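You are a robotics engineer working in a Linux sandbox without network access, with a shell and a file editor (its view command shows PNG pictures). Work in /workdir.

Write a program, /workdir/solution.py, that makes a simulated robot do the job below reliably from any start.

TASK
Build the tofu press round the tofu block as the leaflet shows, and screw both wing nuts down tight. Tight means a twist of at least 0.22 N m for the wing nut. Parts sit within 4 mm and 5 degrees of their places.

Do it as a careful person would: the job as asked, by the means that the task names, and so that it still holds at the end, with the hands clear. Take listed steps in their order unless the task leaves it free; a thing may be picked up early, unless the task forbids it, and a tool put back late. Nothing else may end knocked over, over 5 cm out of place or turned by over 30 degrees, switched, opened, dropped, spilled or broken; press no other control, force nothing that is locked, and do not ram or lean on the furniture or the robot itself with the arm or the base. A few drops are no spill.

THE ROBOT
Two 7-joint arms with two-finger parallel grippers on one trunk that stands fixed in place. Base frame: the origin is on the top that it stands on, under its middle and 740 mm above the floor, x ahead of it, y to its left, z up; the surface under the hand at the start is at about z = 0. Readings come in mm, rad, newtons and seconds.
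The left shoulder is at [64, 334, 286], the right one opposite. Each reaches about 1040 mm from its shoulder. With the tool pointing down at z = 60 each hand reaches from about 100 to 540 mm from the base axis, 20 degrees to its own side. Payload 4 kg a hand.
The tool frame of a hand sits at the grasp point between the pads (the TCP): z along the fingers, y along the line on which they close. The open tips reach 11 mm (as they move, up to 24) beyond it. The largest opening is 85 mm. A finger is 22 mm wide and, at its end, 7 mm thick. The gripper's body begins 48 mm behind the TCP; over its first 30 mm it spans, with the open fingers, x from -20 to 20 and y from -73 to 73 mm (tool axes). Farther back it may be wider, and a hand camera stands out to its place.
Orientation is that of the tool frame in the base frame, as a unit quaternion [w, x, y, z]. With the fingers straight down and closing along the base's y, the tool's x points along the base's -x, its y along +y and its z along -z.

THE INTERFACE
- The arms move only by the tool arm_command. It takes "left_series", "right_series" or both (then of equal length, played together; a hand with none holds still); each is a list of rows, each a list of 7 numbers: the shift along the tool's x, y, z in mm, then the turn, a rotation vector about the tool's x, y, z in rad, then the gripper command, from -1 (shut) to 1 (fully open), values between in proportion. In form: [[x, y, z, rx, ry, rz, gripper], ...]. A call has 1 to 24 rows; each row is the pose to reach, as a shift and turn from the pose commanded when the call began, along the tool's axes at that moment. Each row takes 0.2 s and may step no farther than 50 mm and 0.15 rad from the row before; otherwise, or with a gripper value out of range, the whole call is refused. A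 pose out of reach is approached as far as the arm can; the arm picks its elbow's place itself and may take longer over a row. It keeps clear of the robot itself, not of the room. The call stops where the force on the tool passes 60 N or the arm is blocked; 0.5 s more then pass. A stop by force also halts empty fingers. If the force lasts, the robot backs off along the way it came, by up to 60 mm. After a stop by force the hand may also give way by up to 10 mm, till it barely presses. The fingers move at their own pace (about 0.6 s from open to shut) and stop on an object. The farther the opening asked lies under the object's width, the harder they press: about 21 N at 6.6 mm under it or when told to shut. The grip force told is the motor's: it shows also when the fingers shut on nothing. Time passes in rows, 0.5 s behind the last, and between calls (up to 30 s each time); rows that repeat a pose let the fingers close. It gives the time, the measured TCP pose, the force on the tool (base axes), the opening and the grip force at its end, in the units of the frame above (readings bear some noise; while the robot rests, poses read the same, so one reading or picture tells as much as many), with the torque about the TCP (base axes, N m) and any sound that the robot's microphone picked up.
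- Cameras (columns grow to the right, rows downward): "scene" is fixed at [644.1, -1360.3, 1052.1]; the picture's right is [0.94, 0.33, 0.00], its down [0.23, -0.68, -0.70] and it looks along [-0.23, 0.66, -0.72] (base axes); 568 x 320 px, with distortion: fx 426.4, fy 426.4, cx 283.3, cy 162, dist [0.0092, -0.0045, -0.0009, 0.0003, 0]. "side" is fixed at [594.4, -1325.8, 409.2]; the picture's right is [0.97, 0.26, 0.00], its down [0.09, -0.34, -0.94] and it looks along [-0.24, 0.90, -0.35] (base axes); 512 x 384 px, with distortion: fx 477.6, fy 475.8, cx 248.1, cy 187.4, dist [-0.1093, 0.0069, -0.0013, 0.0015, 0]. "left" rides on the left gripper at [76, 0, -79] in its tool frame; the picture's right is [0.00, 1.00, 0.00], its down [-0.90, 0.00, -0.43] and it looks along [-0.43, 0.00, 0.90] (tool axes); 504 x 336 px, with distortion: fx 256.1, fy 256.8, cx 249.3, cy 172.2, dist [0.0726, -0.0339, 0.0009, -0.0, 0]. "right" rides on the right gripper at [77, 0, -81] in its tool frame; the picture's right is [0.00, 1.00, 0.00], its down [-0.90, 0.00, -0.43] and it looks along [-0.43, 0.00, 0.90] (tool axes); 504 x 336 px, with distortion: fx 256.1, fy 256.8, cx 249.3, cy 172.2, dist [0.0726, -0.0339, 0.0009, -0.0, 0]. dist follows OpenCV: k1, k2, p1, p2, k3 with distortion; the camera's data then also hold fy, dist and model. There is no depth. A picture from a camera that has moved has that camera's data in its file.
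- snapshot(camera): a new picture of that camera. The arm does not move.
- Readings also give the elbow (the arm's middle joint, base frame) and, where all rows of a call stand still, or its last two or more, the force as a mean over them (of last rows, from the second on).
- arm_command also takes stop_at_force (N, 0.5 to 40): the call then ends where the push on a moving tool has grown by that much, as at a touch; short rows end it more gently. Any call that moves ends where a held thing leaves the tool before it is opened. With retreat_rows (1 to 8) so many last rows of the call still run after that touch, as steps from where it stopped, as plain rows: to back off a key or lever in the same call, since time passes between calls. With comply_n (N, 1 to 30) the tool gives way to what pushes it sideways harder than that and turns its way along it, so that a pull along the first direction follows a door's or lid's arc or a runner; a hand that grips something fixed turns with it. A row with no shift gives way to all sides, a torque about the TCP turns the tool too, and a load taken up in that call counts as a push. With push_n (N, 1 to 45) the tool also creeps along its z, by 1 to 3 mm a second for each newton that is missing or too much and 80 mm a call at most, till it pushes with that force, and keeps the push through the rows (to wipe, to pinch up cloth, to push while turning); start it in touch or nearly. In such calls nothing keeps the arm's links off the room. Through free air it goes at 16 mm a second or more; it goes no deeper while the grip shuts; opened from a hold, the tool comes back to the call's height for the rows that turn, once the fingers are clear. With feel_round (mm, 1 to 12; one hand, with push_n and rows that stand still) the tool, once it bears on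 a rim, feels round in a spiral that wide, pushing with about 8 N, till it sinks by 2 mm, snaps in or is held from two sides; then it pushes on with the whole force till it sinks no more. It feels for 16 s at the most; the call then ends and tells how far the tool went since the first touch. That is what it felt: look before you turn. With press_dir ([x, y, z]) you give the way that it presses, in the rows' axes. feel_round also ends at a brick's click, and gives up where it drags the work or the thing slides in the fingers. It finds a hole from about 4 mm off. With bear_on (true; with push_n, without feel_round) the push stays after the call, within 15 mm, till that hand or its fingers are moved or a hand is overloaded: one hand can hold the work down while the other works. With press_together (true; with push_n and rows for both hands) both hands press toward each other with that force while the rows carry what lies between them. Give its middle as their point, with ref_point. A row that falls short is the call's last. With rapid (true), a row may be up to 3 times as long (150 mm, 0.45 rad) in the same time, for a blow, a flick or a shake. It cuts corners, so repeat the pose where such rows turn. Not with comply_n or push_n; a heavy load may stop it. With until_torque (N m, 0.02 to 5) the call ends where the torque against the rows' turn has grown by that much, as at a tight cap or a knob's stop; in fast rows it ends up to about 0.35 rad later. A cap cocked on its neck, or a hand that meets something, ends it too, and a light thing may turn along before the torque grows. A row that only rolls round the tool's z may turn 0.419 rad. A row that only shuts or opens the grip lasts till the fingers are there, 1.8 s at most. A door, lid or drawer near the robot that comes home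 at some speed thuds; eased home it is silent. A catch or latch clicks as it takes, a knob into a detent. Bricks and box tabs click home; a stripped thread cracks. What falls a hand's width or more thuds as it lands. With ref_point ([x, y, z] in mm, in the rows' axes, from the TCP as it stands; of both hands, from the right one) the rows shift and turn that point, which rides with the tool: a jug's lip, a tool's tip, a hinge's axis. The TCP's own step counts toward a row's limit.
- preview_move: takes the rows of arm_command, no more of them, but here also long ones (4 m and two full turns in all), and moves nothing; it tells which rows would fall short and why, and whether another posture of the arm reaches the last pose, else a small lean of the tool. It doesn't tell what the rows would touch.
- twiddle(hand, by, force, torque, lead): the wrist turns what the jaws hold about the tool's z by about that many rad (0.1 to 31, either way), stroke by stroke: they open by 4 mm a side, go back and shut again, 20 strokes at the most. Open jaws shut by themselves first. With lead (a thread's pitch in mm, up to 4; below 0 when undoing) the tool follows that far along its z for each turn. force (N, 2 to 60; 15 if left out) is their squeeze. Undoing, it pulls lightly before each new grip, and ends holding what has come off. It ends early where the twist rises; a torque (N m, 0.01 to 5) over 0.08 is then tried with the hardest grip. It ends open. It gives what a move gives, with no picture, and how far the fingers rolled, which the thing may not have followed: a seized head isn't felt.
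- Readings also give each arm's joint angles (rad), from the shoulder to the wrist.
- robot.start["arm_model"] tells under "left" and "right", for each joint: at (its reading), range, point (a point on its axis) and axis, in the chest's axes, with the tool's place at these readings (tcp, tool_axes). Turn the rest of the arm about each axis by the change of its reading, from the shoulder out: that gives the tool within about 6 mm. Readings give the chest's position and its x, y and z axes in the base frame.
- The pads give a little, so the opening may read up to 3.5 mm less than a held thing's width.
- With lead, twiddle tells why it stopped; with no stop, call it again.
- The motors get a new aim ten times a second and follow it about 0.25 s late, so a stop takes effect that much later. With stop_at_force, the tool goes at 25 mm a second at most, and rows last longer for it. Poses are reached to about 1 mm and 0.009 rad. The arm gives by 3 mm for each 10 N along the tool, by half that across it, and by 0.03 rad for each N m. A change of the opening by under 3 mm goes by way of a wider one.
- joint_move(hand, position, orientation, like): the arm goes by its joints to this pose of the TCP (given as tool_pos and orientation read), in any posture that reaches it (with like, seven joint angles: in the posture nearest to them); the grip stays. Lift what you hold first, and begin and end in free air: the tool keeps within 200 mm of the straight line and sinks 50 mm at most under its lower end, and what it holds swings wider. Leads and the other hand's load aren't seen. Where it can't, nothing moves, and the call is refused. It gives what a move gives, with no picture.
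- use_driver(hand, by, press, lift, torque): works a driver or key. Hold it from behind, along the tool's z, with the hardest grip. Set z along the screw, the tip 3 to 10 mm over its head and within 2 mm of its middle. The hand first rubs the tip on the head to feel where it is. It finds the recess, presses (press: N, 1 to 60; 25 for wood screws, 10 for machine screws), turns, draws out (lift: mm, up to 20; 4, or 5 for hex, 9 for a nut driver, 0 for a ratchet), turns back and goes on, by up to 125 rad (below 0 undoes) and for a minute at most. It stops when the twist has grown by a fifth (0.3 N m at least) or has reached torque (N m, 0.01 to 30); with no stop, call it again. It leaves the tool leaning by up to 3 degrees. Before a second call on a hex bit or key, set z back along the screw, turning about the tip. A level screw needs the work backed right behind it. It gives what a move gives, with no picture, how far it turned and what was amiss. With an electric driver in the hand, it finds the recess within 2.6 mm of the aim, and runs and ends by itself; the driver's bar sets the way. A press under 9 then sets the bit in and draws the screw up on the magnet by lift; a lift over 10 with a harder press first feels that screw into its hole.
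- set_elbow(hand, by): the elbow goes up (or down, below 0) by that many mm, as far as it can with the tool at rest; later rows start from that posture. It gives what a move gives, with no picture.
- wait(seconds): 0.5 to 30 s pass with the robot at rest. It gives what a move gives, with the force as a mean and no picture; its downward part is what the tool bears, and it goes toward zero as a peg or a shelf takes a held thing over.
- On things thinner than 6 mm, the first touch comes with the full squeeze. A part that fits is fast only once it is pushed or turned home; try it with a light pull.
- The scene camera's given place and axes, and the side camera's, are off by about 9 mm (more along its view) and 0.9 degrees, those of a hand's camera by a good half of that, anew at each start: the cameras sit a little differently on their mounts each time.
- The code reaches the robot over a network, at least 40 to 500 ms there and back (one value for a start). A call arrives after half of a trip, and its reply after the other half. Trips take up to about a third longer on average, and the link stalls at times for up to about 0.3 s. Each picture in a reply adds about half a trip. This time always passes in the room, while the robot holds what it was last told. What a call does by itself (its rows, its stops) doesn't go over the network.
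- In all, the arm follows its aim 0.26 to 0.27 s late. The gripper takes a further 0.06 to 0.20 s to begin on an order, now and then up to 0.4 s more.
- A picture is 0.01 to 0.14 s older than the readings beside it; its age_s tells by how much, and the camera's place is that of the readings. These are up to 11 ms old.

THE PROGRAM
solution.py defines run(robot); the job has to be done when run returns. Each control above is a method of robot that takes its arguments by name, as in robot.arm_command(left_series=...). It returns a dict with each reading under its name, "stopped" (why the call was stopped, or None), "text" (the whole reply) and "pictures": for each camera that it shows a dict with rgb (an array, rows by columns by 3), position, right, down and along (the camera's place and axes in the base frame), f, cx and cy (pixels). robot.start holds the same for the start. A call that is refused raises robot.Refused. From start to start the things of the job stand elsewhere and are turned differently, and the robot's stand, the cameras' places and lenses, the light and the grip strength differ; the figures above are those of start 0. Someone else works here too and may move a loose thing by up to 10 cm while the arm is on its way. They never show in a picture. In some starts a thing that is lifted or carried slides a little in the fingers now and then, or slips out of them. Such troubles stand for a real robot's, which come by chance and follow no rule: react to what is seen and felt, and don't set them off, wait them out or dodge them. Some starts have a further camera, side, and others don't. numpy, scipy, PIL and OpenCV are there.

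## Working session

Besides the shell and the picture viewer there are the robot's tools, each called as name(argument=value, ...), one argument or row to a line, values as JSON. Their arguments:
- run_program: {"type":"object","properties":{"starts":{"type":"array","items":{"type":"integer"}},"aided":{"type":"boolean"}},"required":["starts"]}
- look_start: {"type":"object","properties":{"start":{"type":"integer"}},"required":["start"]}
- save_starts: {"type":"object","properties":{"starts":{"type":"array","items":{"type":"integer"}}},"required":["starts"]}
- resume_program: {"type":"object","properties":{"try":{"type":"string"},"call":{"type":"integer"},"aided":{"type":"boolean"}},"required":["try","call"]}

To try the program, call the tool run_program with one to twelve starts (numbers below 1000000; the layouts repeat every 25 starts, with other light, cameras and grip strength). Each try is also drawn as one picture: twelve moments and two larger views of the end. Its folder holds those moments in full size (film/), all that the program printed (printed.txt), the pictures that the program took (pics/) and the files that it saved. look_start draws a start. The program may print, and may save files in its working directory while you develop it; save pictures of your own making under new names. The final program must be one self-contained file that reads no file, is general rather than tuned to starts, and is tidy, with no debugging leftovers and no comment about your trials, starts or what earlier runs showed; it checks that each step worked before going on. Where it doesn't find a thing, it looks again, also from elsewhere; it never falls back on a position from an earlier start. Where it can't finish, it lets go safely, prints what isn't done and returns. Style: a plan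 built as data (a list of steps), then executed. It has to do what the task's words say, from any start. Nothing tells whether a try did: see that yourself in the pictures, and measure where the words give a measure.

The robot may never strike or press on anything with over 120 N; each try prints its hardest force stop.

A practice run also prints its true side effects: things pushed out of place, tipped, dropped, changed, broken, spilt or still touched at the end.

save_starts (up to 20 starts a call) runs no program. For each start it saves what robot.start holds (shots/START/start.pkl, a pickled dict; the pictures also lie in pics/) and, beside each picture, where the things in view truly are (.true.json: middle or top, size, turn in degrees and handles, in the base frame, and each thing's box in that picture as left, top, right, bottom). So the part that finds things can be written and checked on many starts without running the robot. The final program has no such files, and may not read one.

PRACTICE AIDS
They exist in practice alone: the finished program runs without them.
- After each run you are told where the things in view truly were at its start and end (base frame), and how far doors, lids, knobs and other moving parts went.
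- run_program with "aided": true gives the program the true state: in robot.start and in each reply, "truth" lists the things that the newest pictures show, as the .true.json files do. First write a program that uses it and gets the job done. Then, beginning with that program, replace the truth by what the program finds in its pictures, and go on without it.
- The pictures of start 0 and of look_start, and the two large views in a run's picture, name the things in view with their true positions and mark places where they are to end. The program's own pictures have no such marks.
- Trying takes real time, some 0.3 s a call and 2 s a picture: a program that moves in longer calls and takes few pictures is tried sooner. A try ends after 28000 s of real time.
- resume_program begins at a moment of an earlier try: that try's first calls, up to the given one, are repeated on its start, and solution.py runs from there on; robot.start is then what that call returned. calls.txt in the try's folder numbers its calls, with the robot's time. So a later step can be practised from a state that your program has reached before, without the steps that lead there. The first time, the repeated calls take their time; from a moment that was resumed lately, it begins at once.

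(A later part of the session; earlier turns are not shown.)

```bash
cd /workdir && for s in 305 307 314 316 320; do echo "== $s"; grep -E 'NOTE truth|TROUBLE|grasp.*L|!!' runs/026_start$s/notes.txt | grep -v 'left the tool'| cut -d' ' -f2- | cut -c1-90 | uniq -f1 | tr '\n' ';' | sed 's/NOTE truth//g; s/TROUBLE//g'; echo; done; sed -n '/second short/,/lay the lid/p' runs/026_start305/notes.txt | grep -vE 'recognise|follow|fallen' | cut -c1-110 | awk '/peck/{n++; if(n>3 && n<21) next} {print}' | head -50
```

```text
== 305
p34  INJECTED lay short end board [ 508. -421.    6.];p40  off 1.2 tilt 90 z [0.0, 12.0];p41  grasp right 4.8 91L 68;p42  the short end board has been moved;p51  the short end board is not where it was;p57  off 0.7 tilt 90 z [0.0, 12.0];p58  grasp right 5.3 90L 68;p60  the short end board slipped out of the fingers;p66  off 0.9 tilt 90 z [0.0, 12.0];p67  grasp right 4.8 90L 68;p77  off 0.4 tilt 90 z [0.0, 116.0];p90  the short end board does not go in;p98  off 0.7 tilt 90 z [0.0, 116.0];p117  the cross bar slipped out of the fingers;p123  off 1.4 tilt 0 z [0.0, 16.0];p134  INJECTED drop wing nut [423. -63. 170.];p140  off 1.1 tilt 0 z [90.0, 111.0];p141  the right hand has no room to take the wing nut;
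== 307
p10  INJECTED drop drain board [ 398. -153.  165.];p16  off 0.7 tilt 90 z [22.0, 130.0];p48  INJECTED lay short end board [ 550. -678.    4.];p54  off 0.5 tilt 90 z [0.0, 12.0];p55  grasp right 0.0 90L 68;p65  off 0.6 tilt 90 z [0.0, 12.0];p66  grasp right 0.1 90L 68;p76  off 0.6 tilt 90 z [0.0, 12.0];p77  grasp right 0.0 90L 68;p87  off 0.3 tilt 90 z [0.0, 12.0];p88  the right hand has no room to take the short end board;p95  grasp right 8.3 90L 68;p105  off 0.7 tilt 90 z [0.0, 116.0];p131  INJECTED drop wing nut [ 406. -349.  169.];p137  off 1.1 tilt 0 z [0.0, 21.0];
== 314
p22  INJECTED drop long side board [ 547. -241.  168.];p28  off 0.4 tilt 0 z [22.0, 96.0];p67  INJECTED drop cross bar [ 249. -190.  168.];p73  off 0.1 tilt 0 z [0.0, 16.0];p82  INJECTED drop wing nut [ 382. -373.  172.];p88  off 1.1 tilt 0 z [0.0, 21.0];p89  the left hand has no room to take the wing nut;
== 316
p22  INJECTED lay long side board [ 784. -364.    6.];p28  off 0.9 tilt 90 z [0.0, 12.0];p29  grasp right 16.7 90L 74;p39  off 1.2 tilt 90 z [0.0, 164.0];p66  INJECTED drop pressing lid [ 353. -256.  164.];p72  off 1.3 tilt 18 z [-1.0, 65.0];p91  INJECTED drop wing nut [ 194. -246.  164.];p97  off 1.2 tilt 0 z [0.0, 21.0];
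== 320
p22  INJECTED lay long side board [ 791. -438.    5.];p28  off 0.7 tilt 90 z [0.0, 12.0];p29  grasp right 5.2 90L 74;p39  off 0.9 tilt 90 z [0.0, 164.0];p54  the short end board slipped out of the fingers;p60  off 0.6 tilt 0 z [6.0, 74.0];p75  INJECTED drop pressing lid [ 369. -275.  164.];p111  the pressing lid is nowhere to be seen;p117  off 0.9 tilt 0 z [74.0, 114.0];p118  the right hand has no room to take the cross bar;p131  INJECTED drop wing nut [ 333. -334.  169.];p137  off 1.2 tilt 0 z [0.0, 21.0];p138  grasp right 7.8 7L 18;
217 p48 slot the second short board over them
228 p51 TROUBLE the short end board is not where it was
228 p51 slot the second short board over them
241 p57 NOTE truth off 0.7 tilt 90 z [0.0, 12.0]
244 p58  grasp right 5.3 90L 68
249 p59  near [-0.11  0.    0.  ] 0.83
251 p59  shut 67.9 [-0.1 -0.6  1.1]
254 p60   !! stopped in row 8 (right hand): the held thing left the tool; the commanded pose is now the measur
254 p60 TROUBLE the short end board slipped out of the fingers
254 p60 slot the second short board over them
267 p66 NOTE truth off 0.9 tilt 90 z [0.0, 12.0]
270 p67  grasp right 4.8 90L 68
276 p68  near [0.08 0.   0.  ] 0.8
278 p68  shut 67.8 [0.  0.2 0.9]
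288 p71  slip [-1.25 -0.2   0.44 -0.01  0.03  0.36] 0.33 0.86 67.8
291 p71   peck [-0.51  0.03  0.28 -0.16 -0.08 -0.15] [0.1 0.5 0.3]  the force
307 p77 NOTE truth off 0.4 tilt 90 z [0.0, 116.0]
321 p81  mount left [ 2.61  1.41 -6.06 -0.29 -0.31  0.39] [369.78   1.01   0.     0.     0.   -89.99] 0.730614
323 p82  grasp left 6.5 37 12
328 p83  near [ 0.   -0.38  0.  ] 0.72
330 p83  shut 11.9 [-0.4  0.7 -0.1]
340 p86  slip [ 1.13  0.02  4.64  0.   -0.88 -0.01] 0.26 0.35 11.9
344 p86   peck [ 0.06  0.01 34.16 -0.07 -0.05 -0.18] [0.6 0.2 0.7] the force 
347 p86   peck [ 0.36  0.51 33.96 -0.07 -0.05 -0.18] [0.8 0.2 0.6] the force 
368 p88  slip [ 3.91 -0.04  5.45  0.   -3.41 -0.01] 0.22 0.35 11.9
396 p90  slip [ 0.87 -0.16  4.71  0.   -0.93 -0.01] 0.26 0.34 11.9
415 p90   peck [-1.93  1.11 33.51  0.18  0.11 -0.15] [0.7 0.6 1.6] the force 
418 p90   peck [ 1.64 -0.31 34.67  0.   -0.25  0.04] [ 0.4 -0.6  1.1] the force 
420 p90 TROUBLE the short end board does not go in
428 p92  slip [10.53 -0.28  0.85  0.   -6.57 -0.02] 0.22 0.25 11.9
429 p92   early [-33.14   0.64  -3.75  -0.07   1.11  -0.03] [ 0.5 -0.2  1.1] the force 
433 p92 slot the second short board over them
450 p98 NOTE truth off 0.7 tilt 90 z [0.0, 116.0]
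457 p99  grasp left 6.4 37 12
462 p100  near [ 0.   -0.08  0.  ] 0.61
464 p100  shut 12.0 [-0.3  0.1  0.5]
474 p103  slip [ 1.71 -0.17 -1.65  0.   -1.35  0.04] 0.99 0.99 12.0
478 p103   peck [-0.33  0.23 36.9  -0.04  0.11  0.09] [0.4 1.1 0. ] the force 
481 p103   peck [ 0.57  0.83 36.6  -0.04  0.11  0.09] [ 0.4 -0.2 -0.4] the force 
484 p103   peck [-0.63  0.39 36.7   0.07  0.11  0.13] [0.4 0.8 0.2] the force 
487 p103   peck [-0.13  0.83 36.8  -0.04  0.11  0.09] [0.3 0.2 0. ] the force 
490 p103   peck [-0.14 -0.01 36.7   0.07  0.11  0.13] [ 1.1 -0.3  0.6] the force 
493 p103   peck [-1.03  0.34 36.6  -0.04  0.11  0.09] [0.5 0.4 1.1] the force 
496 p103   peck [ 0.36 -0.02 36.8   0.07  0.11  0.13] [0.  0.4 0.3] the force 
502 p105  slip [ 1.86  0.11 -0.85  0.   -1.46  0.03] 0.99 0.98 12.0
504 p105   early [ 0.18  0.2  41.01  0.07  0.    0.03] [-0.9 -0.6  0.1]  the force
509 p107  slip [-1.6  -0.4  -5.27  0.    1.27 -0.01] 0.29 0.97 12.0
513 p107   peck [-0.12  0.16 36.14 -0.08 -0.07  0.05] [0.  0.9 1. ] the force 
516 p107   peck [ 1.59  0.62 36.14 -0.15 -0.07 -0.1 ] [ 0.8 -1.3 -1. ] the force 
520 p107   peck [-0.32  0.16  0.74 -0.08 -0.07  0.05] [-0.5  0.4  0.7]  the force
```

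```bash
cd /workdir && wc -l src/*.py && cat build.sh && cat src/a_geometry.py
```

```text
  314 src/a_geometry.py
  252 src/b_vision.py
  260 src/c_finding.py
  162 src/d_arm.py
  157 src/e_room.py
  126 src/f_grasps.py
  197 src/g_surveyor.py
  320 src/h_builder.py
   51 src/i_plan.py
 1839 total
#!/bin/bash
cd /workdir; cat src/*.py "$@" > solution.py; python3 -m py_compile solution.py
"""Build the tofu press round the tofu block and screw its wing nuts down.

Lengths are in mm and angles in rad; poses are 4 x 4 matrices in the robot's
base frame. A part's own frame sits in the middle of its underside, z up, with
y across the faces that the fingers hold.
"""
from collections import Counter, namedtuple
from contextlib import suppress
from functools import cached_property, lru_cache
from itertools import product

import cv2
import numpy as np
from scipy.optimize import least_squares
from scipy.spatial.distance import cdist
from scipy.spatial.transform import Rotation


class Trouble(Exception):
    """Something did not go as planned."""


# ---------------------------------------------------------------- geometry

def turn(vector):
    return cv2.Rodrigues(np.asarray(vector, float))[0]


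def turn_of(matrix):
    return Rotation.from_matrix(matrix[:3, :3]).as_rotvec()


def motion(shift=(0, 0, 0), rotation=(0, 0, 0)):
    pose = np.eye(4)
    pose[:3, :3], pose[:3, 3] = turn(rotation), shift
    return pose


def frame(x=0.0, y=0.0, z=0.0, yaw=0.0):
    return motion((x, y, z), (0, 0, yaw))


def inverse(pose):
    return np.linalg.inv(pose)


def apply(pose, points):
    return np.asarray(points, float) @ pose[:3, :3].T + pose[:3, 3]


def raised(pose, height):
    return frame(z=height) @ pose


def yaw_of(pose):
    return np.arctan2(pose[1, 0], pose[0, 0])


def tilt_of(pose):
    return np.arccos(np.clip(pose[2, 2], -1, 1))


def levelled(pose):
    return frame(*pose[:3, 3], yaw_of(pose))


def wrap(angle, period=2 * np.pi):
    return (angle + period / 2) % period - period / 2


def norm(vectors):
    return np.linalg.norm(vectors, axis=-1)


def apart(pose, other):
    return norm(pose[:2, 3] - other[:2, 3])


def distance(pose, other):
    """How far two poses are apart, a turn counted as at the end of a 60 mm lever."""
    step = inverse(pose) @ other
    return np.hypot(norm(step[:3, 3]), 60 * norm(cv2.Rodrigues(step[:3, :3])[0].ravel()))


def between(pose, other, share):
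    step = inverse(pose) @ other
    return pose @ motion(share * step[:3, 3], share * cv2.Rodrigues(step[:3, :3])[0].ravel())


def block(length, width, bottom, top, x=0.0, y=0.0):
    return (x - length / 2, y - width / 2, bottom, x + length / 2, y + width / 2, top)


def corners_of(box, grow=0.0):
    return np.array(list(product(*zip(box[:3] - grow, box[3:] + grow))))


def skin(boxes, spacing):
    """Points on the faces of boxes, as spheres (x, y, z, radius) without size."""
    points = []
    for box in boxes:
        axes = [np.linspace(a, b, int(np.ceil((b - a) / spacing)) + 1) for a, b in zip(box[:3], box[3:])]
        grid = np.stack(np.meshgrid(*axes), -1).reshape(-1, 3)
        points.append(grid[(np.isclose(grid, box[:3]) | np.isclose(grid, box[3:])).any(1)])
    return np.pad(np.vstack(points), ((0, 0), (0, 1)))


def placed(pose, spheres):
    return np.column_stack([apply(pose, spheres[:, :3]), spheres[:, 3]])


def clearance(spheres, bodies, enough):
    """The smallest gap between spheres and bodies, counted up to `enough`."""
    gap, centres, radii = enough, spheres[:, :3].T.copy(), spheres[:, 3].copy()
    low, high = (centres - radii).min(1), (centres + radii).max(1)
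    for body in bodies:
        corners = apply(body.pose, body.model.corners)
        if max((corners.min(0) - high).max(), (low - corners.max(0)).max()) < gap:
            local = body.pose[:3, :3].T @ (centres - body.pose[:3, 3:])
            near = beyond(body.model.bounds, local).max(0) - radii < gap
            if near.any():
                outside = beyond(body.model.boxes, local[:, near])
                gaps = np.sqrt((np.maximum(outside, 0) ** 2).sum(1)) + np.minimum(outside.max(1), 0)
                gap = min(gap, (gaps - radii[near]).min())
    return gap


def beyond(boxes, columns):
    """How far points, given as columns, lie outside boxes along each axis."""
    return np.maximum(boxes[..., :3, None] - columns, columns - boxes[..., 3:, None])


def last_hit(points, eye, pose, boxes, grow=0.0):
    """The share of the way from each point to the eye at which it leaves the last of the boxes, or zero."""
    start = ((points - pose[:3, 3]) @ pose[:3, :3]).T
    ray = ((eye - pose[:3, 3]) @ pose[:3, :3])[:, None] - start + 1e-9
    near, far = (boxes[:, :3, None] - grow - start) / ray, (boxes[:, 3:, None] + grow - start) / ray
    enter, leave = np.minimum(near, far).max(1), np.minimum(np.maximum(near, far).min(1), 1)
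    return (leave * (np.maximum(enter, 0) < leave)).max(0)


def hidden(points, eye, pose, boxes, grow=0.0):
    """Which of the points the boxes hide from the eye."""
    return last_hit(points, eye, pose, boxes, grow) > 0


# ------------------------------------------------------------------- parts

BEVEL = 0.15            # rounded edges show this far inside a part's size
EDGE_SPACING = 3.0
ROD_X, ROD_TOP, BAR_TOP = 99.0, 142.0, 130.0
RING_Z, WING_TOP = 12.2, 21.0


def line(a, b, spacing=EDGE_SPACING):
    """Samples (point, direction) along an edge."""
    a, b = np.array(a, float), np.array(b, float)
    count = max(min(9, int(norm(b - a)) - 1), int(norm(b - a) / spacing) - 1)
    steps = np.arange(1, count + 1)[:, None] / (count + 1)
    return np.hstack([a + steps * (b - a), np.tile((b - a) / norm(b - a), (count, 1))])


def outline(corners, spacing=EDGE_SPACING):
    return [line(a, b, spacing) for a, b in zip(corners, np.roll(corners, -1, 0))]


def rectangle(length, width, z, x=0.0, y=0.0):
    signs = ((-1, -1), (1, -1), (1, 1), (-1, 1))
    return outline([(x + i * length / 2, y + j * width / 2, z) for i, j in signs])


def circle(radius, z, x=0.0, y=0.0, count=14):
    angle = np.arange(count) * 2 * np.pi / count
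    cos, sin, zero = np.cos(angle), np.sin(angle), np.zeros(count)
    return [np.column_stack([x + radius * cos, y + radius * sin, z + zero, -sin, cos, zero])]


def prism(half_profile, width, bevel=BEVEL):
    """Edges of a square-cornered plate; its (x, z) profile is mirrored about x = 0."""
    profile = np.array(half_profile + [(-x, z) for x, z in half_profile[::-1]], float)
    heading = np.sign(np.roll(profile, -1, 0) - np.roll(profile, 1, 0))
    profile += bevel * heading[:, ::-1] * (-1, 1)
    front, back = ([(x, side * (width / 2 - bevel), z) for x, z in profile] for side in (-1, 1))
    return outline(front) + outline(back) + [line(a, b) for a, b in zip(front, back)]


def slab(length, width, bottom, top, bevel=BEVEL):
    return prism([(length / 2, bottom), (length / 2, top)], width, bevel)


class Model:
    """The shape of a thing: boxes that fill it and the edges that a camera sees."""

    def __init__(self, name, boxes, edges=()):
        self.name = name
        self.boxes = np.array(boxes, float)
        self.edges = np.vstack([np.zeros((0, 6)), *edges])
        self.bounds = np.append(self.boxes[:, :3].min(0), self.boxes[:, 3:].max(0))
        self.corners = corners_of(self.bounds)
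        self.height = self.bounds[5]

    @lru_cache(None)
    def spheres(self, spacing):
        return skin(self.boxes, spacing)


class Body:
    """A thing, where it is and what rides on it."""

    def __init__(self, model, pose):
        self.model, self.pose, self.load = model, pose, []
        self.lost = False           # if so, the pose tells only where it was last

    @property
    def shape(self):
        """The model that a camera goes by."""
        return NUT_ALL_ROUND if self.model is NUT and tilt_of(self.pose) > 0.4 else self.model

    def move(self, pose):
        for part in self.load:
            part.pose = pose @ inverse(self.pose) @ part.pose
        self.pose = pose

    def middle(self):
        return apply(self.pose, (0, 0, min(self.model.height / 2, 40)))


BASE = Model(
    "press base",
    [block(240, 136, 0, 22)]
    + [box for x in (-ROD_X, ROD_X) for box in (block(8, 8, 0, ROD_TOP, x), block(17, 17, 0, 114, x))],
    slab(240, 136, 0, 22) + rectangle(165.8, 13.6, 21.85, y=36) + rectangle(165.8, 13.6, 21.85, y=-36))
DRAIN = Model(
    "drain board", [block(108, 57, 0, 16)],
    slab(108, 57, 0, 16, 0.1) + circle(4.5, 16, 35) + circle(4.5, 16, -35)
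    + [circle(2, 16, x, y, 6)[0] for x, y in product((-20, 0, 20), (-16, 0, 16))])
TOFU = Model("tofu block", [block(102, 52, 1.2, 34.4)], slab(102, 52, 1.2, 34.4))
LONG = Model(
    "long side board",
    [block(164, 12, 0, 40), block(108.8, 12, 0, 74), block(14.4, 12, 0, 74, 74.8), block(14.4, 12, 0, 74, -74.8)],
    prism([(82, 0), (82, 74), (67.6, 74), (67.6, 40), (54.4, 40), (54.4, 74)], 12))
SHORT = Model(
    "short end board",
    [block(116, 12, 34, 68), block(58.8, 12, 0, 68), block(15.4, 12, 0, 68, 50.3), block(15.4, 12, 0, 68, -50.3)],
    prism([(29.4, 0), (29.4, 34), (42.6, 34), (42.6, 0), (58, 0), (58, 68)], 12))
LID = Model(
    "pressing lid", [block(108, 58, 0, 12), block(72, 22, 0, 40)],
    slab(108, 58, 0, 12, 0.4) + slab(72, 22, 11.6, 40, 0.4))
BAR = Model(
    "cross bar", [block(234, 30, 0, 16)],
    slab(234, 30, 0, 16, 0.15) + circle(4.75, 16, ROD_X) + circle(4.75, 16, -ROD_X))
NUT = Model(
    "wing nut", [block(17, 17, 0, 12), block(3.2, 8, 0, WING_TOP, y=19), block(3.2, 8, 0, WING_TOP, y=-19)],
    circle(7.8, RING_Z, count=26) + circle(4.3, RING_Z, count=18)
    + rectangle(3.2, 7, WING_TOP, y=19) + rectangle(3.2, 7, WING_TOP, y=-19))
WING = ((8.8, 2.5), (15.5, 5.5), (23, 14), (22.5, WING_TOP), (15.5, WING_TOP), (7.8, RING_Z))
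NUT_ALL_ROUND = Model(
    "wing nut", [block(14, 14, 0, 12)] + [box for way in (-1, 1) for box in (
        block(3.2, 8, 5, 14, y=12 * way), block(3.2, 8, 9, 17, y=15 * way), block(3.2, 8, 13, WING_TOP, y=18.8 * way))],
    circle(7.8, RING_Z, count=26) + circle(4.3, RING_Z) + circle(9.3, 0, count=26) + circle(4.3, 0)
    + [edge for x, way in product((-1.6, 1.6), (-1, 1)) for edge in outline([(x, way * y, z) for y, z in WING])])
STAND = Model(
    "board stand",
    [block(184, 184, 0, 6), block(9, 184, 0, 16, 87.5), block(9, 184, 0, 16, -87.5)]
    + [block(184, width, 0, 16, y=y) for width, y in ((13, -85.5), (34, -48), (34, 0), (34, 48), (13, 85.5))],
    slab(184, 184, 0, 16) + [edge for y in (-72, -24, 24, 72) for edge in rectangle(166.4, 14.2, 16, y=y)])
STAND_SLOTS = ((SHORT, frame(y=-72, z=6)), (SHORT, frame(y=-24, z=6)),
               (LONG, frame(y=24, z=6)), (LONG, frame(y=72, z=6)))
LEAFLET_SHEET = np.array([(-210, -96.5, 0), (210, -96.5, 0), (210, 38, 265), (-210, 38, 265)], float)
LEAFLET = Model(
    "leaflet", [(-210, -96.5 + 134.5 * i / 18, 0, 210, 96.5, 265 * (i + 1) / 18) for i in range(18)],
    outline(LEAFLET_SHEET, 8.0))
SAUCER = Model("saucer", [block(150, 4, 0, 10, y=y) for y in (-46, 46)] + [block(4, 96, 0, 10, x) for x in (-73, 73)])
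WALL = Model("wall", [(-3000, 0, -100, 3000, 500, 3000)])
TABLE = Model("table", [block(6000, 6000, -100, 0)])
TRUNK = Model("trunk", [block(96, 96, 0, 110), (-110, -40, 60, 60, 40, 125), block(50, 50, 0, 450), block(50, 50, 450, 1400)])
PEDESTAL = Model("arm's foot", [block(96, 60, 0, 290), block(60, 96, 0, 290), block(80, 80, 0, 290)])


# -------------------------------------------------------------------- hand

FULL_OPENING = 85.0
FINGERS_DOWN = motion(rotation=(np.pi, 0, 0))
HAND_BODY = [block(76, 56, -150, -100), block(56, 84, -150, -100), (-60, -20, -132, -30, 20, -86),
             (35, -12, -135, 70, 12, -100), (64, -24, -125, 104, 24, -78), (35, -48, -200, 88, 48, -140)]


def tip_reach(opening):
    """How far the finger tips stand beyond the TCP."""
    return np.sqrt(57.5 ** 2 - (opening / 2 - 5.7) ** 2) - 33.2


@lru_cache(None)
def finger_boxes(opening):
    pad, tip = opening / 2, tip_reach(opening)
    crank = 0.8 * (1 - opening / FULL_OPENING) - 0.12
    knuckle = np.array([pad + 25.5, tip - 51])
    elbow = np.array([30.6 + 31.7 * np.cos(crank), 31.7 * np.sin(crank) - 83.5])
    finger = [(-11, pad, tip - 38, 11, pad + 7.5, tip), (-10, pad, tip - 42, 10, pad + 13.5, tip - 6),
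              (-19.5, pad + 1, tip - 58, 19.5, pad + 14, tip - 38), (-14, pad + 1, tip - 58, 14, pad + 32, tip - 44)]
    for share in (0.25, 0.5, 0.75, 1.0):
        y, z = knuckle + share * (elbow - knuckle)
        finger.append(block(29, 17, z - 8, z + 8, y=y))
        y, z = (1 - share) * np.array([pad + 7.5, tip - 44.5]) + share * np.array([13.2, -77.5])
        finger.append(block(39, 14, z - 8, z + 8, y=y))
    mirrored = [(x0, -y1, z0, x1, -y0, z1) for x0, y0, z0, x1, y1, z1 in finger]
    return np.array(finger + mirrored + [block(40, 84, -100, -62), block(32, 50, -100, -48)])


@lru_cache(None)
def hand_spheres(opening, spacing):
    return np.vstack([skin(finger_boxes(opening), spacing), skin(HAND_BODY, spacing + 2)])
```

```bash
cd /workdir && cat src/b_vision.py
```

```text
# ---------------------------------------------------------------- pictures

ON_TABLE = (30, 30, 1e-3, 1e-6, 1e-6, 0.5)      # how freely a fit may shift and turn a body
MOUNT_PLAY = (8, 8, 8, 0.012, 0.012, 0.012)
UNSURE_VIEW = (30, 30, 8, 0.01, 0.01, 0.5)
TABLE_TONES = (-0.32, 0.02, 4.6)
LATTICE = np.array(list(product(np.linspace(0, 1, 9), np.linspace(0, 1, 5), np.linspace(0, 1, 17))))


class Mount:
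    """The correction from a camera's given place to its true one."""

    def __init__(self):
        self.correction, self.known = np.eye(4), False


class Picture:
    """A camera's picture with its lens and place; for a hand camera also the tool's state."""

    def __init__(self, data, mount, tool=None, opening=None):
        self.mount, self.tool, self.opening = mount, tool, opening
        self.rgb = np.asarray(data["rgb"], np.float32)
        self.light = (self.rgb / 200) ** 2.2
        self.focal = np.array([data["f"], data.get("fy", data["f"])])
        self.centre = np.array([data["cx"], data["cy"]])
        self.lens = np.array(data.get("dist", np.zeros(5)), float)
        self.given = camera_pose(data)

    @property
    def pose(self):
        return self.given @ self.mount.correction

    def project(self, points):
        """The pixels of points; those out of the lens's range come out far off the picture."""
        local = apply(inverse(self.pose), points)
        depth = np.maximum(local[..., 2], 1e-3)
        x, y = np.clip(local[..., 0] / depth, -2, 2), np.clip(local[..., 1] / depth, -2, 2)
        k1, k2, p1, p2, k3 = self.lens
        r = np.minimum(x * x + y * y, 1.7)
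        gain = 1 + r * (k1 + r * (k2 + r * k3))
        bent = np.stack([x * gain + 2 * p1 * x * y + p2 * (r + 2 * x * x),
                         y * gain + 2 * p2 * x * y + p1 * (r + 2 * y * y)], -1)
        return bent * self.focal + self.centre

    def rays(self):
        """Per pixel, the direction in which it looks, in the camera's frame."""
        bent = (np.dstack(np.indices(self.rgb.shape[:2])[::-1]) - self.centre) / self.focal
        flat = cv2.undistortPoints(bent.reshape(-1, 1, 2), np.eye(3), self.lens).reshape(bent.shape)
        rays = np.dstack([flat, np.ones(flat.shape[:2])])
        return rays / norm(rays)[..., None]

    @cached_property
    def tones(self):
        """Per pixel, against the table top: how much redder, how much yellower and how much brighter it is."""
        red, green, blue = np.log(cv2.GaussianBlur(self.rgb, (0, 0), 0.7) + 6).transpose(2, 0, 1)
        tones = np.dstack([red - green, green - blue, green])
        lit = tones[green > np.median(green) - 0.6]
        table = lit[lit[:, 0] < min(np.percentile(lit[:, 0], 4) + 0.1, -0.05)]
        return tones - np.float32(np.median(table, 0) if len(table) > 1000 else TABLE_TONES)

    @cached_property
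    def tabletop(self):
        """Per pixel, from 0 to 1, how much it looks like the bare table."""
        return np.clip(1.5 - 5 * self.tones[..., 0], 0, 1)

    def covered(self, pose, boxes, grow=0.0):
        """A mask of the pixels that boxes cover."""
        mask = np.zeros(self.rgb.shape[:2], np.uint8)
        for box in boxes:
            pixels = self.project(apply(pose, box[:3] - grow + LATTICE * (box[3:] - box[:3] + 2 * grow)))
            pixels = pixels[(np.abs(pixels - self.centre) < self.focal * (1.25, 0.95)).all(1)]
            if len(pixels):
                cv2.fillConvexPoly(mask, cv2.convexHull(np.rint(8 * pixels).astype(np.int32)), 1, shift=3)
        return mask

    @cached_property
    def unblocked(self):
        """A mask of the pixels that the hand's own fingers leave free."""
        mask = np.pad(np.ones(np.subtract(self.rgb.shape[:2], 8), np.uint8), 4)
        if self.tool is not None:
            fingers = [box for box in finger_boxes(round(self.opening)) if box[5] > -55]
            mask &= 1 - self.covered(self.tool, fingers, 0.5 if self.mount.known else 9.0)
        return mask

    def edges_of(self, body, others):
        """The body's edge samples that show clear of each other, with their pixels and normals."""
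        edges, eye = body.shape.edges, self.pose[:3, 3]
        points = apply(body.pose, edges[:, :3])
        pixels = self.project(points)
        along = self.project(apply(body.pose, edges[:, :3] + edges[:, 3:])) - pixels
        scale = norm(along) + 1e-9
        keep = (sample(self.unblocked, pixels, cv2.INTER_NEAREST) > 0) & (scale * norm(points - eye) > 60)
        for other in {body, *others}:
            if other.model is not LEAFLET or other is not body:
                keep[keep] = ~hidden(points[keep], eye, other.pose, other.shape.boxes, -0.45 if other is body else -0.1)
        edges, pixels, scale, along = edges[keep], pixels[keep], scale[keep], (along / scale[:, None])[keep]
        normals = along[:, ::-1] * (1, -1)
        across = np.abs(normals @ pixels.T - (normals * pixels).sum(1)[:, None])
        beside = np.abs(along @ pixels.T - (along * pixels).sum(1)[:, None])
        offset = edges[:, None, :3] - edges[None, :, :3]
        distinct = norm(np.cross(offset, edges[:, None, 3:])) > 2.5
        twins = (across < 2.2) & (beside < 1 + 0.6 * EDGE_SPACING * scale[:, None]) & (np.abs(along @ along.T) > 0.97)
        return edges[:, :3], pixels, normals, ~(twins & distinct).any(1)

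    def contrast(self, pixels, normals, offsets):
        """How steeply the light changes at offsets along the normals, and how strong that looks there."""
        centres = pixels[:, None] + normals[:, None] * offsets[:, None]
        step, side = 0.75 * normals[:, None], normals[:, None, ::-1] * (1, -1)
        ahead, behind = (sum(sample(self.light, centres + way * step + k * side, cv2.INTER_CUBIC) for k in (-1, 0, 1)) / 3
                         for way in (1, -1))
        steepness = norm(ahead - behind)
        return steepness, 64 * steepness / np.maximum((ahead + behind).mean(2) / 2, 0.0063) ** 0.77

    def slopes(self, pose, points, normals):
        """How far edge pixels move along their normals as a frame that carries them, and as the camera, moves."""
        relative, points = inverse(self.pose) @ pose, apply(inverse(pose), points)
        local = apply(relative, points)
        pull = normals * self.focal / local[:, 2:]
        pull = np.column_stack([pull, -(pull * local[:, :2]).sum(1) / local[:, 2]])
        own = pull @ relative[:3, :3]
        return np.hstack([own, np.cross(points, own)]), -np.hstack([pull, np.cross(local, pull)])

    def nearest_edges(self, pixels, normals, reach):
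        """For each pixel the offset of the likeliest edge within reach, and whether there is one."""
        offsets = np.arange(-reach - 0.25, reach + 0.3, 0.25)
        steepness, strength = self.contrast(pixels, normals, offsets)
        before, middle, after = steepness[:, :-2], steepness[:, 1:-1], steepness[:, 2:]
        merit = strength[:, 1:-1] * ((middle > before) & (middle >= after)) * np.exp(-(offsets[1:-1] / reach) ** 2)
        best = np.arange(len(pixels)), merit.argmax(1)
        fine = 0.125 * (before - after)[best] / np.minimum((before - 2 * middle + after)[best], -1e-9)
        return offsets[1:-1][best[1]] + np.clip(fine, -0.25, 0.25), merit[best] > 7


def camera_pose(data):
    axes = np.column_stack([data["right"], data["down"], data["along"]])
    return motion(data["position"], turn_of(axes))


def sample(image, pixels, method=cv2.INTER_LINEAR):
    shape = pixels.shape[:-1] + image.shape[2:]
    if pixels.size == 0:
        return np.zeros(shape, image.dtype)
    grid = pixels.reshape(len(pixels), -1, 2).astype(np.float32)
    return cv2.remap(image, grid, None, method).reshape(shape)


def sightings(pictures, body, others):
    """For each picture, the edges that it should show of a body and its load; the points in the base frame."""
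    for picture, part in product(pictures, [body, *body.load]):
        points, *rest = picture.edges_of(part, [body, *body.load, *others])
        if len(points):
            yield picture, apply(part.pose, points), *rest


def snap(pictures, body, others, reach, swing):
    """Shift and turn a body on the table to where its edges show best."""
    origin = levelled(body.pose)
    shifts = np.linspace(-reach, reach, 21)
    moves = np.array(list(product(shifts, shifts, np.linspace(-swing, swing, 13))), np.float32)
    offsets = np.arange(-40, 40.1)
    merit = np.zeros(len(moves))
    for picture, points, pixels, normals, _ in sightings(pictures, body, others):
        slopes = picture.slopes(origin, points, normals)[0][:, (0, 1, 5)].astype(np.float32)
        spread = max(0.5, 0.05 * reach * np.median(norm(slopes[:, :2])))
        strength = cv2.GaussianBlur(np.minimum(picture.contrast(pixels, normals, offsets)[1], 45), (9, 1), spread)
        filled = sum(picture.covered(other.pose, other.model.boxes) for other in {body, *body.load, *others})
        ahead, behind = (sample(filled, pixels + way * normals, cv2.INTER_NEAREST) > 0 for way in (3, -3))
        bare = sample(picture.tabletop - 0.5, pixels[:, None] + normals[:, None] * offsets[:, None])
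        border = cv2.filter2D(bare, -1, np.sign(np.arange(-10, 11.0))[None])
        strength += 4 * border * (1.0 * behind - ahead)[:, None]
        strength = cv2.resize(strength, (243, len(points)), interpolation=cv2.INTER_CUBIC)
        index = np.clip(3 * slopes @ moves.T + 121.5, 0, 242).astype(np.intp)
        merit += np.take_along_axis(strength, index, 1).sum(0)
    if merit.any():
        x, y, yaw = moves[np.argmax(merit * (1 - 0.02 * norm(moves / (reach, reach, swing))))]
        body.move(origin @ frame(x, y, 0, yaw) @ inverse(origin) @ body.pose)


def fit(pictures, bodies, others, play=ON_TABLE, pivot=None, mount=None, reaches=(3, 2, 1.5)):
    """Refine the poses of bodies, and a camera's mount if given, from the edges in pictures.

    `play` is how far each body may be off in the six ways to move about `pivot`, a frame within its own
    that is level unless given.
    """
    pivots = [inverse(body.pose) @ levelled(body.pose) if pivot is None else pivot for body in bodies]
    stiffness = 1 / np.array(list(play) * len(bodies) + list(MOUNT_PLAY)) ** 2
    moved = np.zeros(len(stiffness))
    for reach in reaches:
        rows, misses, trust = [], [], []
        for index, body in enumerate(bodies):
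            for picture, points, pixels, normals, clear in sightings(pictures, body, [*bodies, *others]):
                offsets, found = picture.nearest_edges(pixels, normals, reach)
                of_body, of_camera = picture.slopes(body.pose @ pivots[index], points, normals)
                row = np.zeros((len(points), len(moved)))
                row[:, 6 * index:6 * index + 6] = of_body
                row[:, -6:] = of_camera * (picture.mount is mount)
                rows.append(row)
                misses.append(offsets)
                trust.append(found * np.where(clear, 1, 0.1))
        if not rows:
            return
        rows, misses, trust, step = np.vstack(rows), np.concatenate(misses), np.concatenate(trust), 0 * moved
        for scale in np.geomspace(reach, max(0.3, reach / 6), 8):
            weighted = rows.T * trust / (1 + ((misses - rows @ step) / scale) ** 2)
            step = np.linalg.solve(weighted @ rows + np.diag(stiffness), weighted @ misses - stiffness * moved)
        moved += step
        for body, pivot, move in zip(bodies, pivots, step.reshape(-1, 6)):
            body.move(body.pose @ pivot @ motion(move[:3], move[3:]) @ inverse(pivot))
        if mount is not None:
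            mount.correction = mount.correction @ motion(step[-6:-3], step[-3:])


def support(pictures, body, others):
    """The share of a body's visible edges that show where they should, long and cross edges counting alike."""
    hits, totals = np.zeros(2), np.zeros(2)
    for picture, points, pixels, normals, clear in sightings(pictures, body, others):
        offsets, found = picture.nearest_edges(pixels, normals, 3.0)
        slack = 0.6 + 0.3 * picture.focal[0] / norm(points - picture.pose[:3, 3])
        crosswise = np.abs(normals @ np.linalg.eigh(normals.T @ normals)[1][:, 1]) < 0.6
        hits += np.bincount(crosswise, found & (np.abs(offsets) < slack + ~clear), 2)
        totals += np.bincount(crosswise, minlength=2)
    weights = np.minimum(totals, 0.15 * totals.sum())
    return weights @ (hits / np.maximum(totals, 8)) / max(weights.sum(), 1)


def calibrate(pictures, bodies, others):
    """Find a camera's mount from its pictures of the same bodies, led by the first of them."""
    mount, lead, start = pictures[0].mount, bodies[0], bodies[0].pose
    seen = []
    for picture in pictures:
        snap([picture], lead, others, 30, 0.08)
        fit([picture], [lead], others, UNSURE_VIEW, reaches=(5, 4, 3, 2))
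        marks, pixels, *_ = picture.edges_of(lead, others)
        if len(marks) > 150 and support([picture], lead, others) > 0.5:
            seen.append((picture, marks[::8], pixels[::8]))
        lead.move(start)
    if not seen:
        raise Trouble(f"no picture shows the {lead.model.name} clearly")

    def misses(values):
        mount.correction = motion(values[:3], values[3:6])
        lead.move(start @ frame(*values[6:8], 0, values[8]))
        offsets = np.vstack([picture.project(apply(lead.pose, marks)) - pixels for picture, marks, pixels in seen])
        return np.append(0.3 * offsets, values[:6] / MOUNT_PLAY)

    misses(least_squares(misses, np.zeros(9), x_scale=(*MOUNT_PLAY, 8, 8, 0.02), loss="soft_l1").x)
    mount.known = True
    for body in bodies[1:]:
        snap(pictures, body, others, 20, 0.1)
    fit(pictures, bodies, others, mount=mount, reaches=(3, 2, 1.5, 1.5))
```

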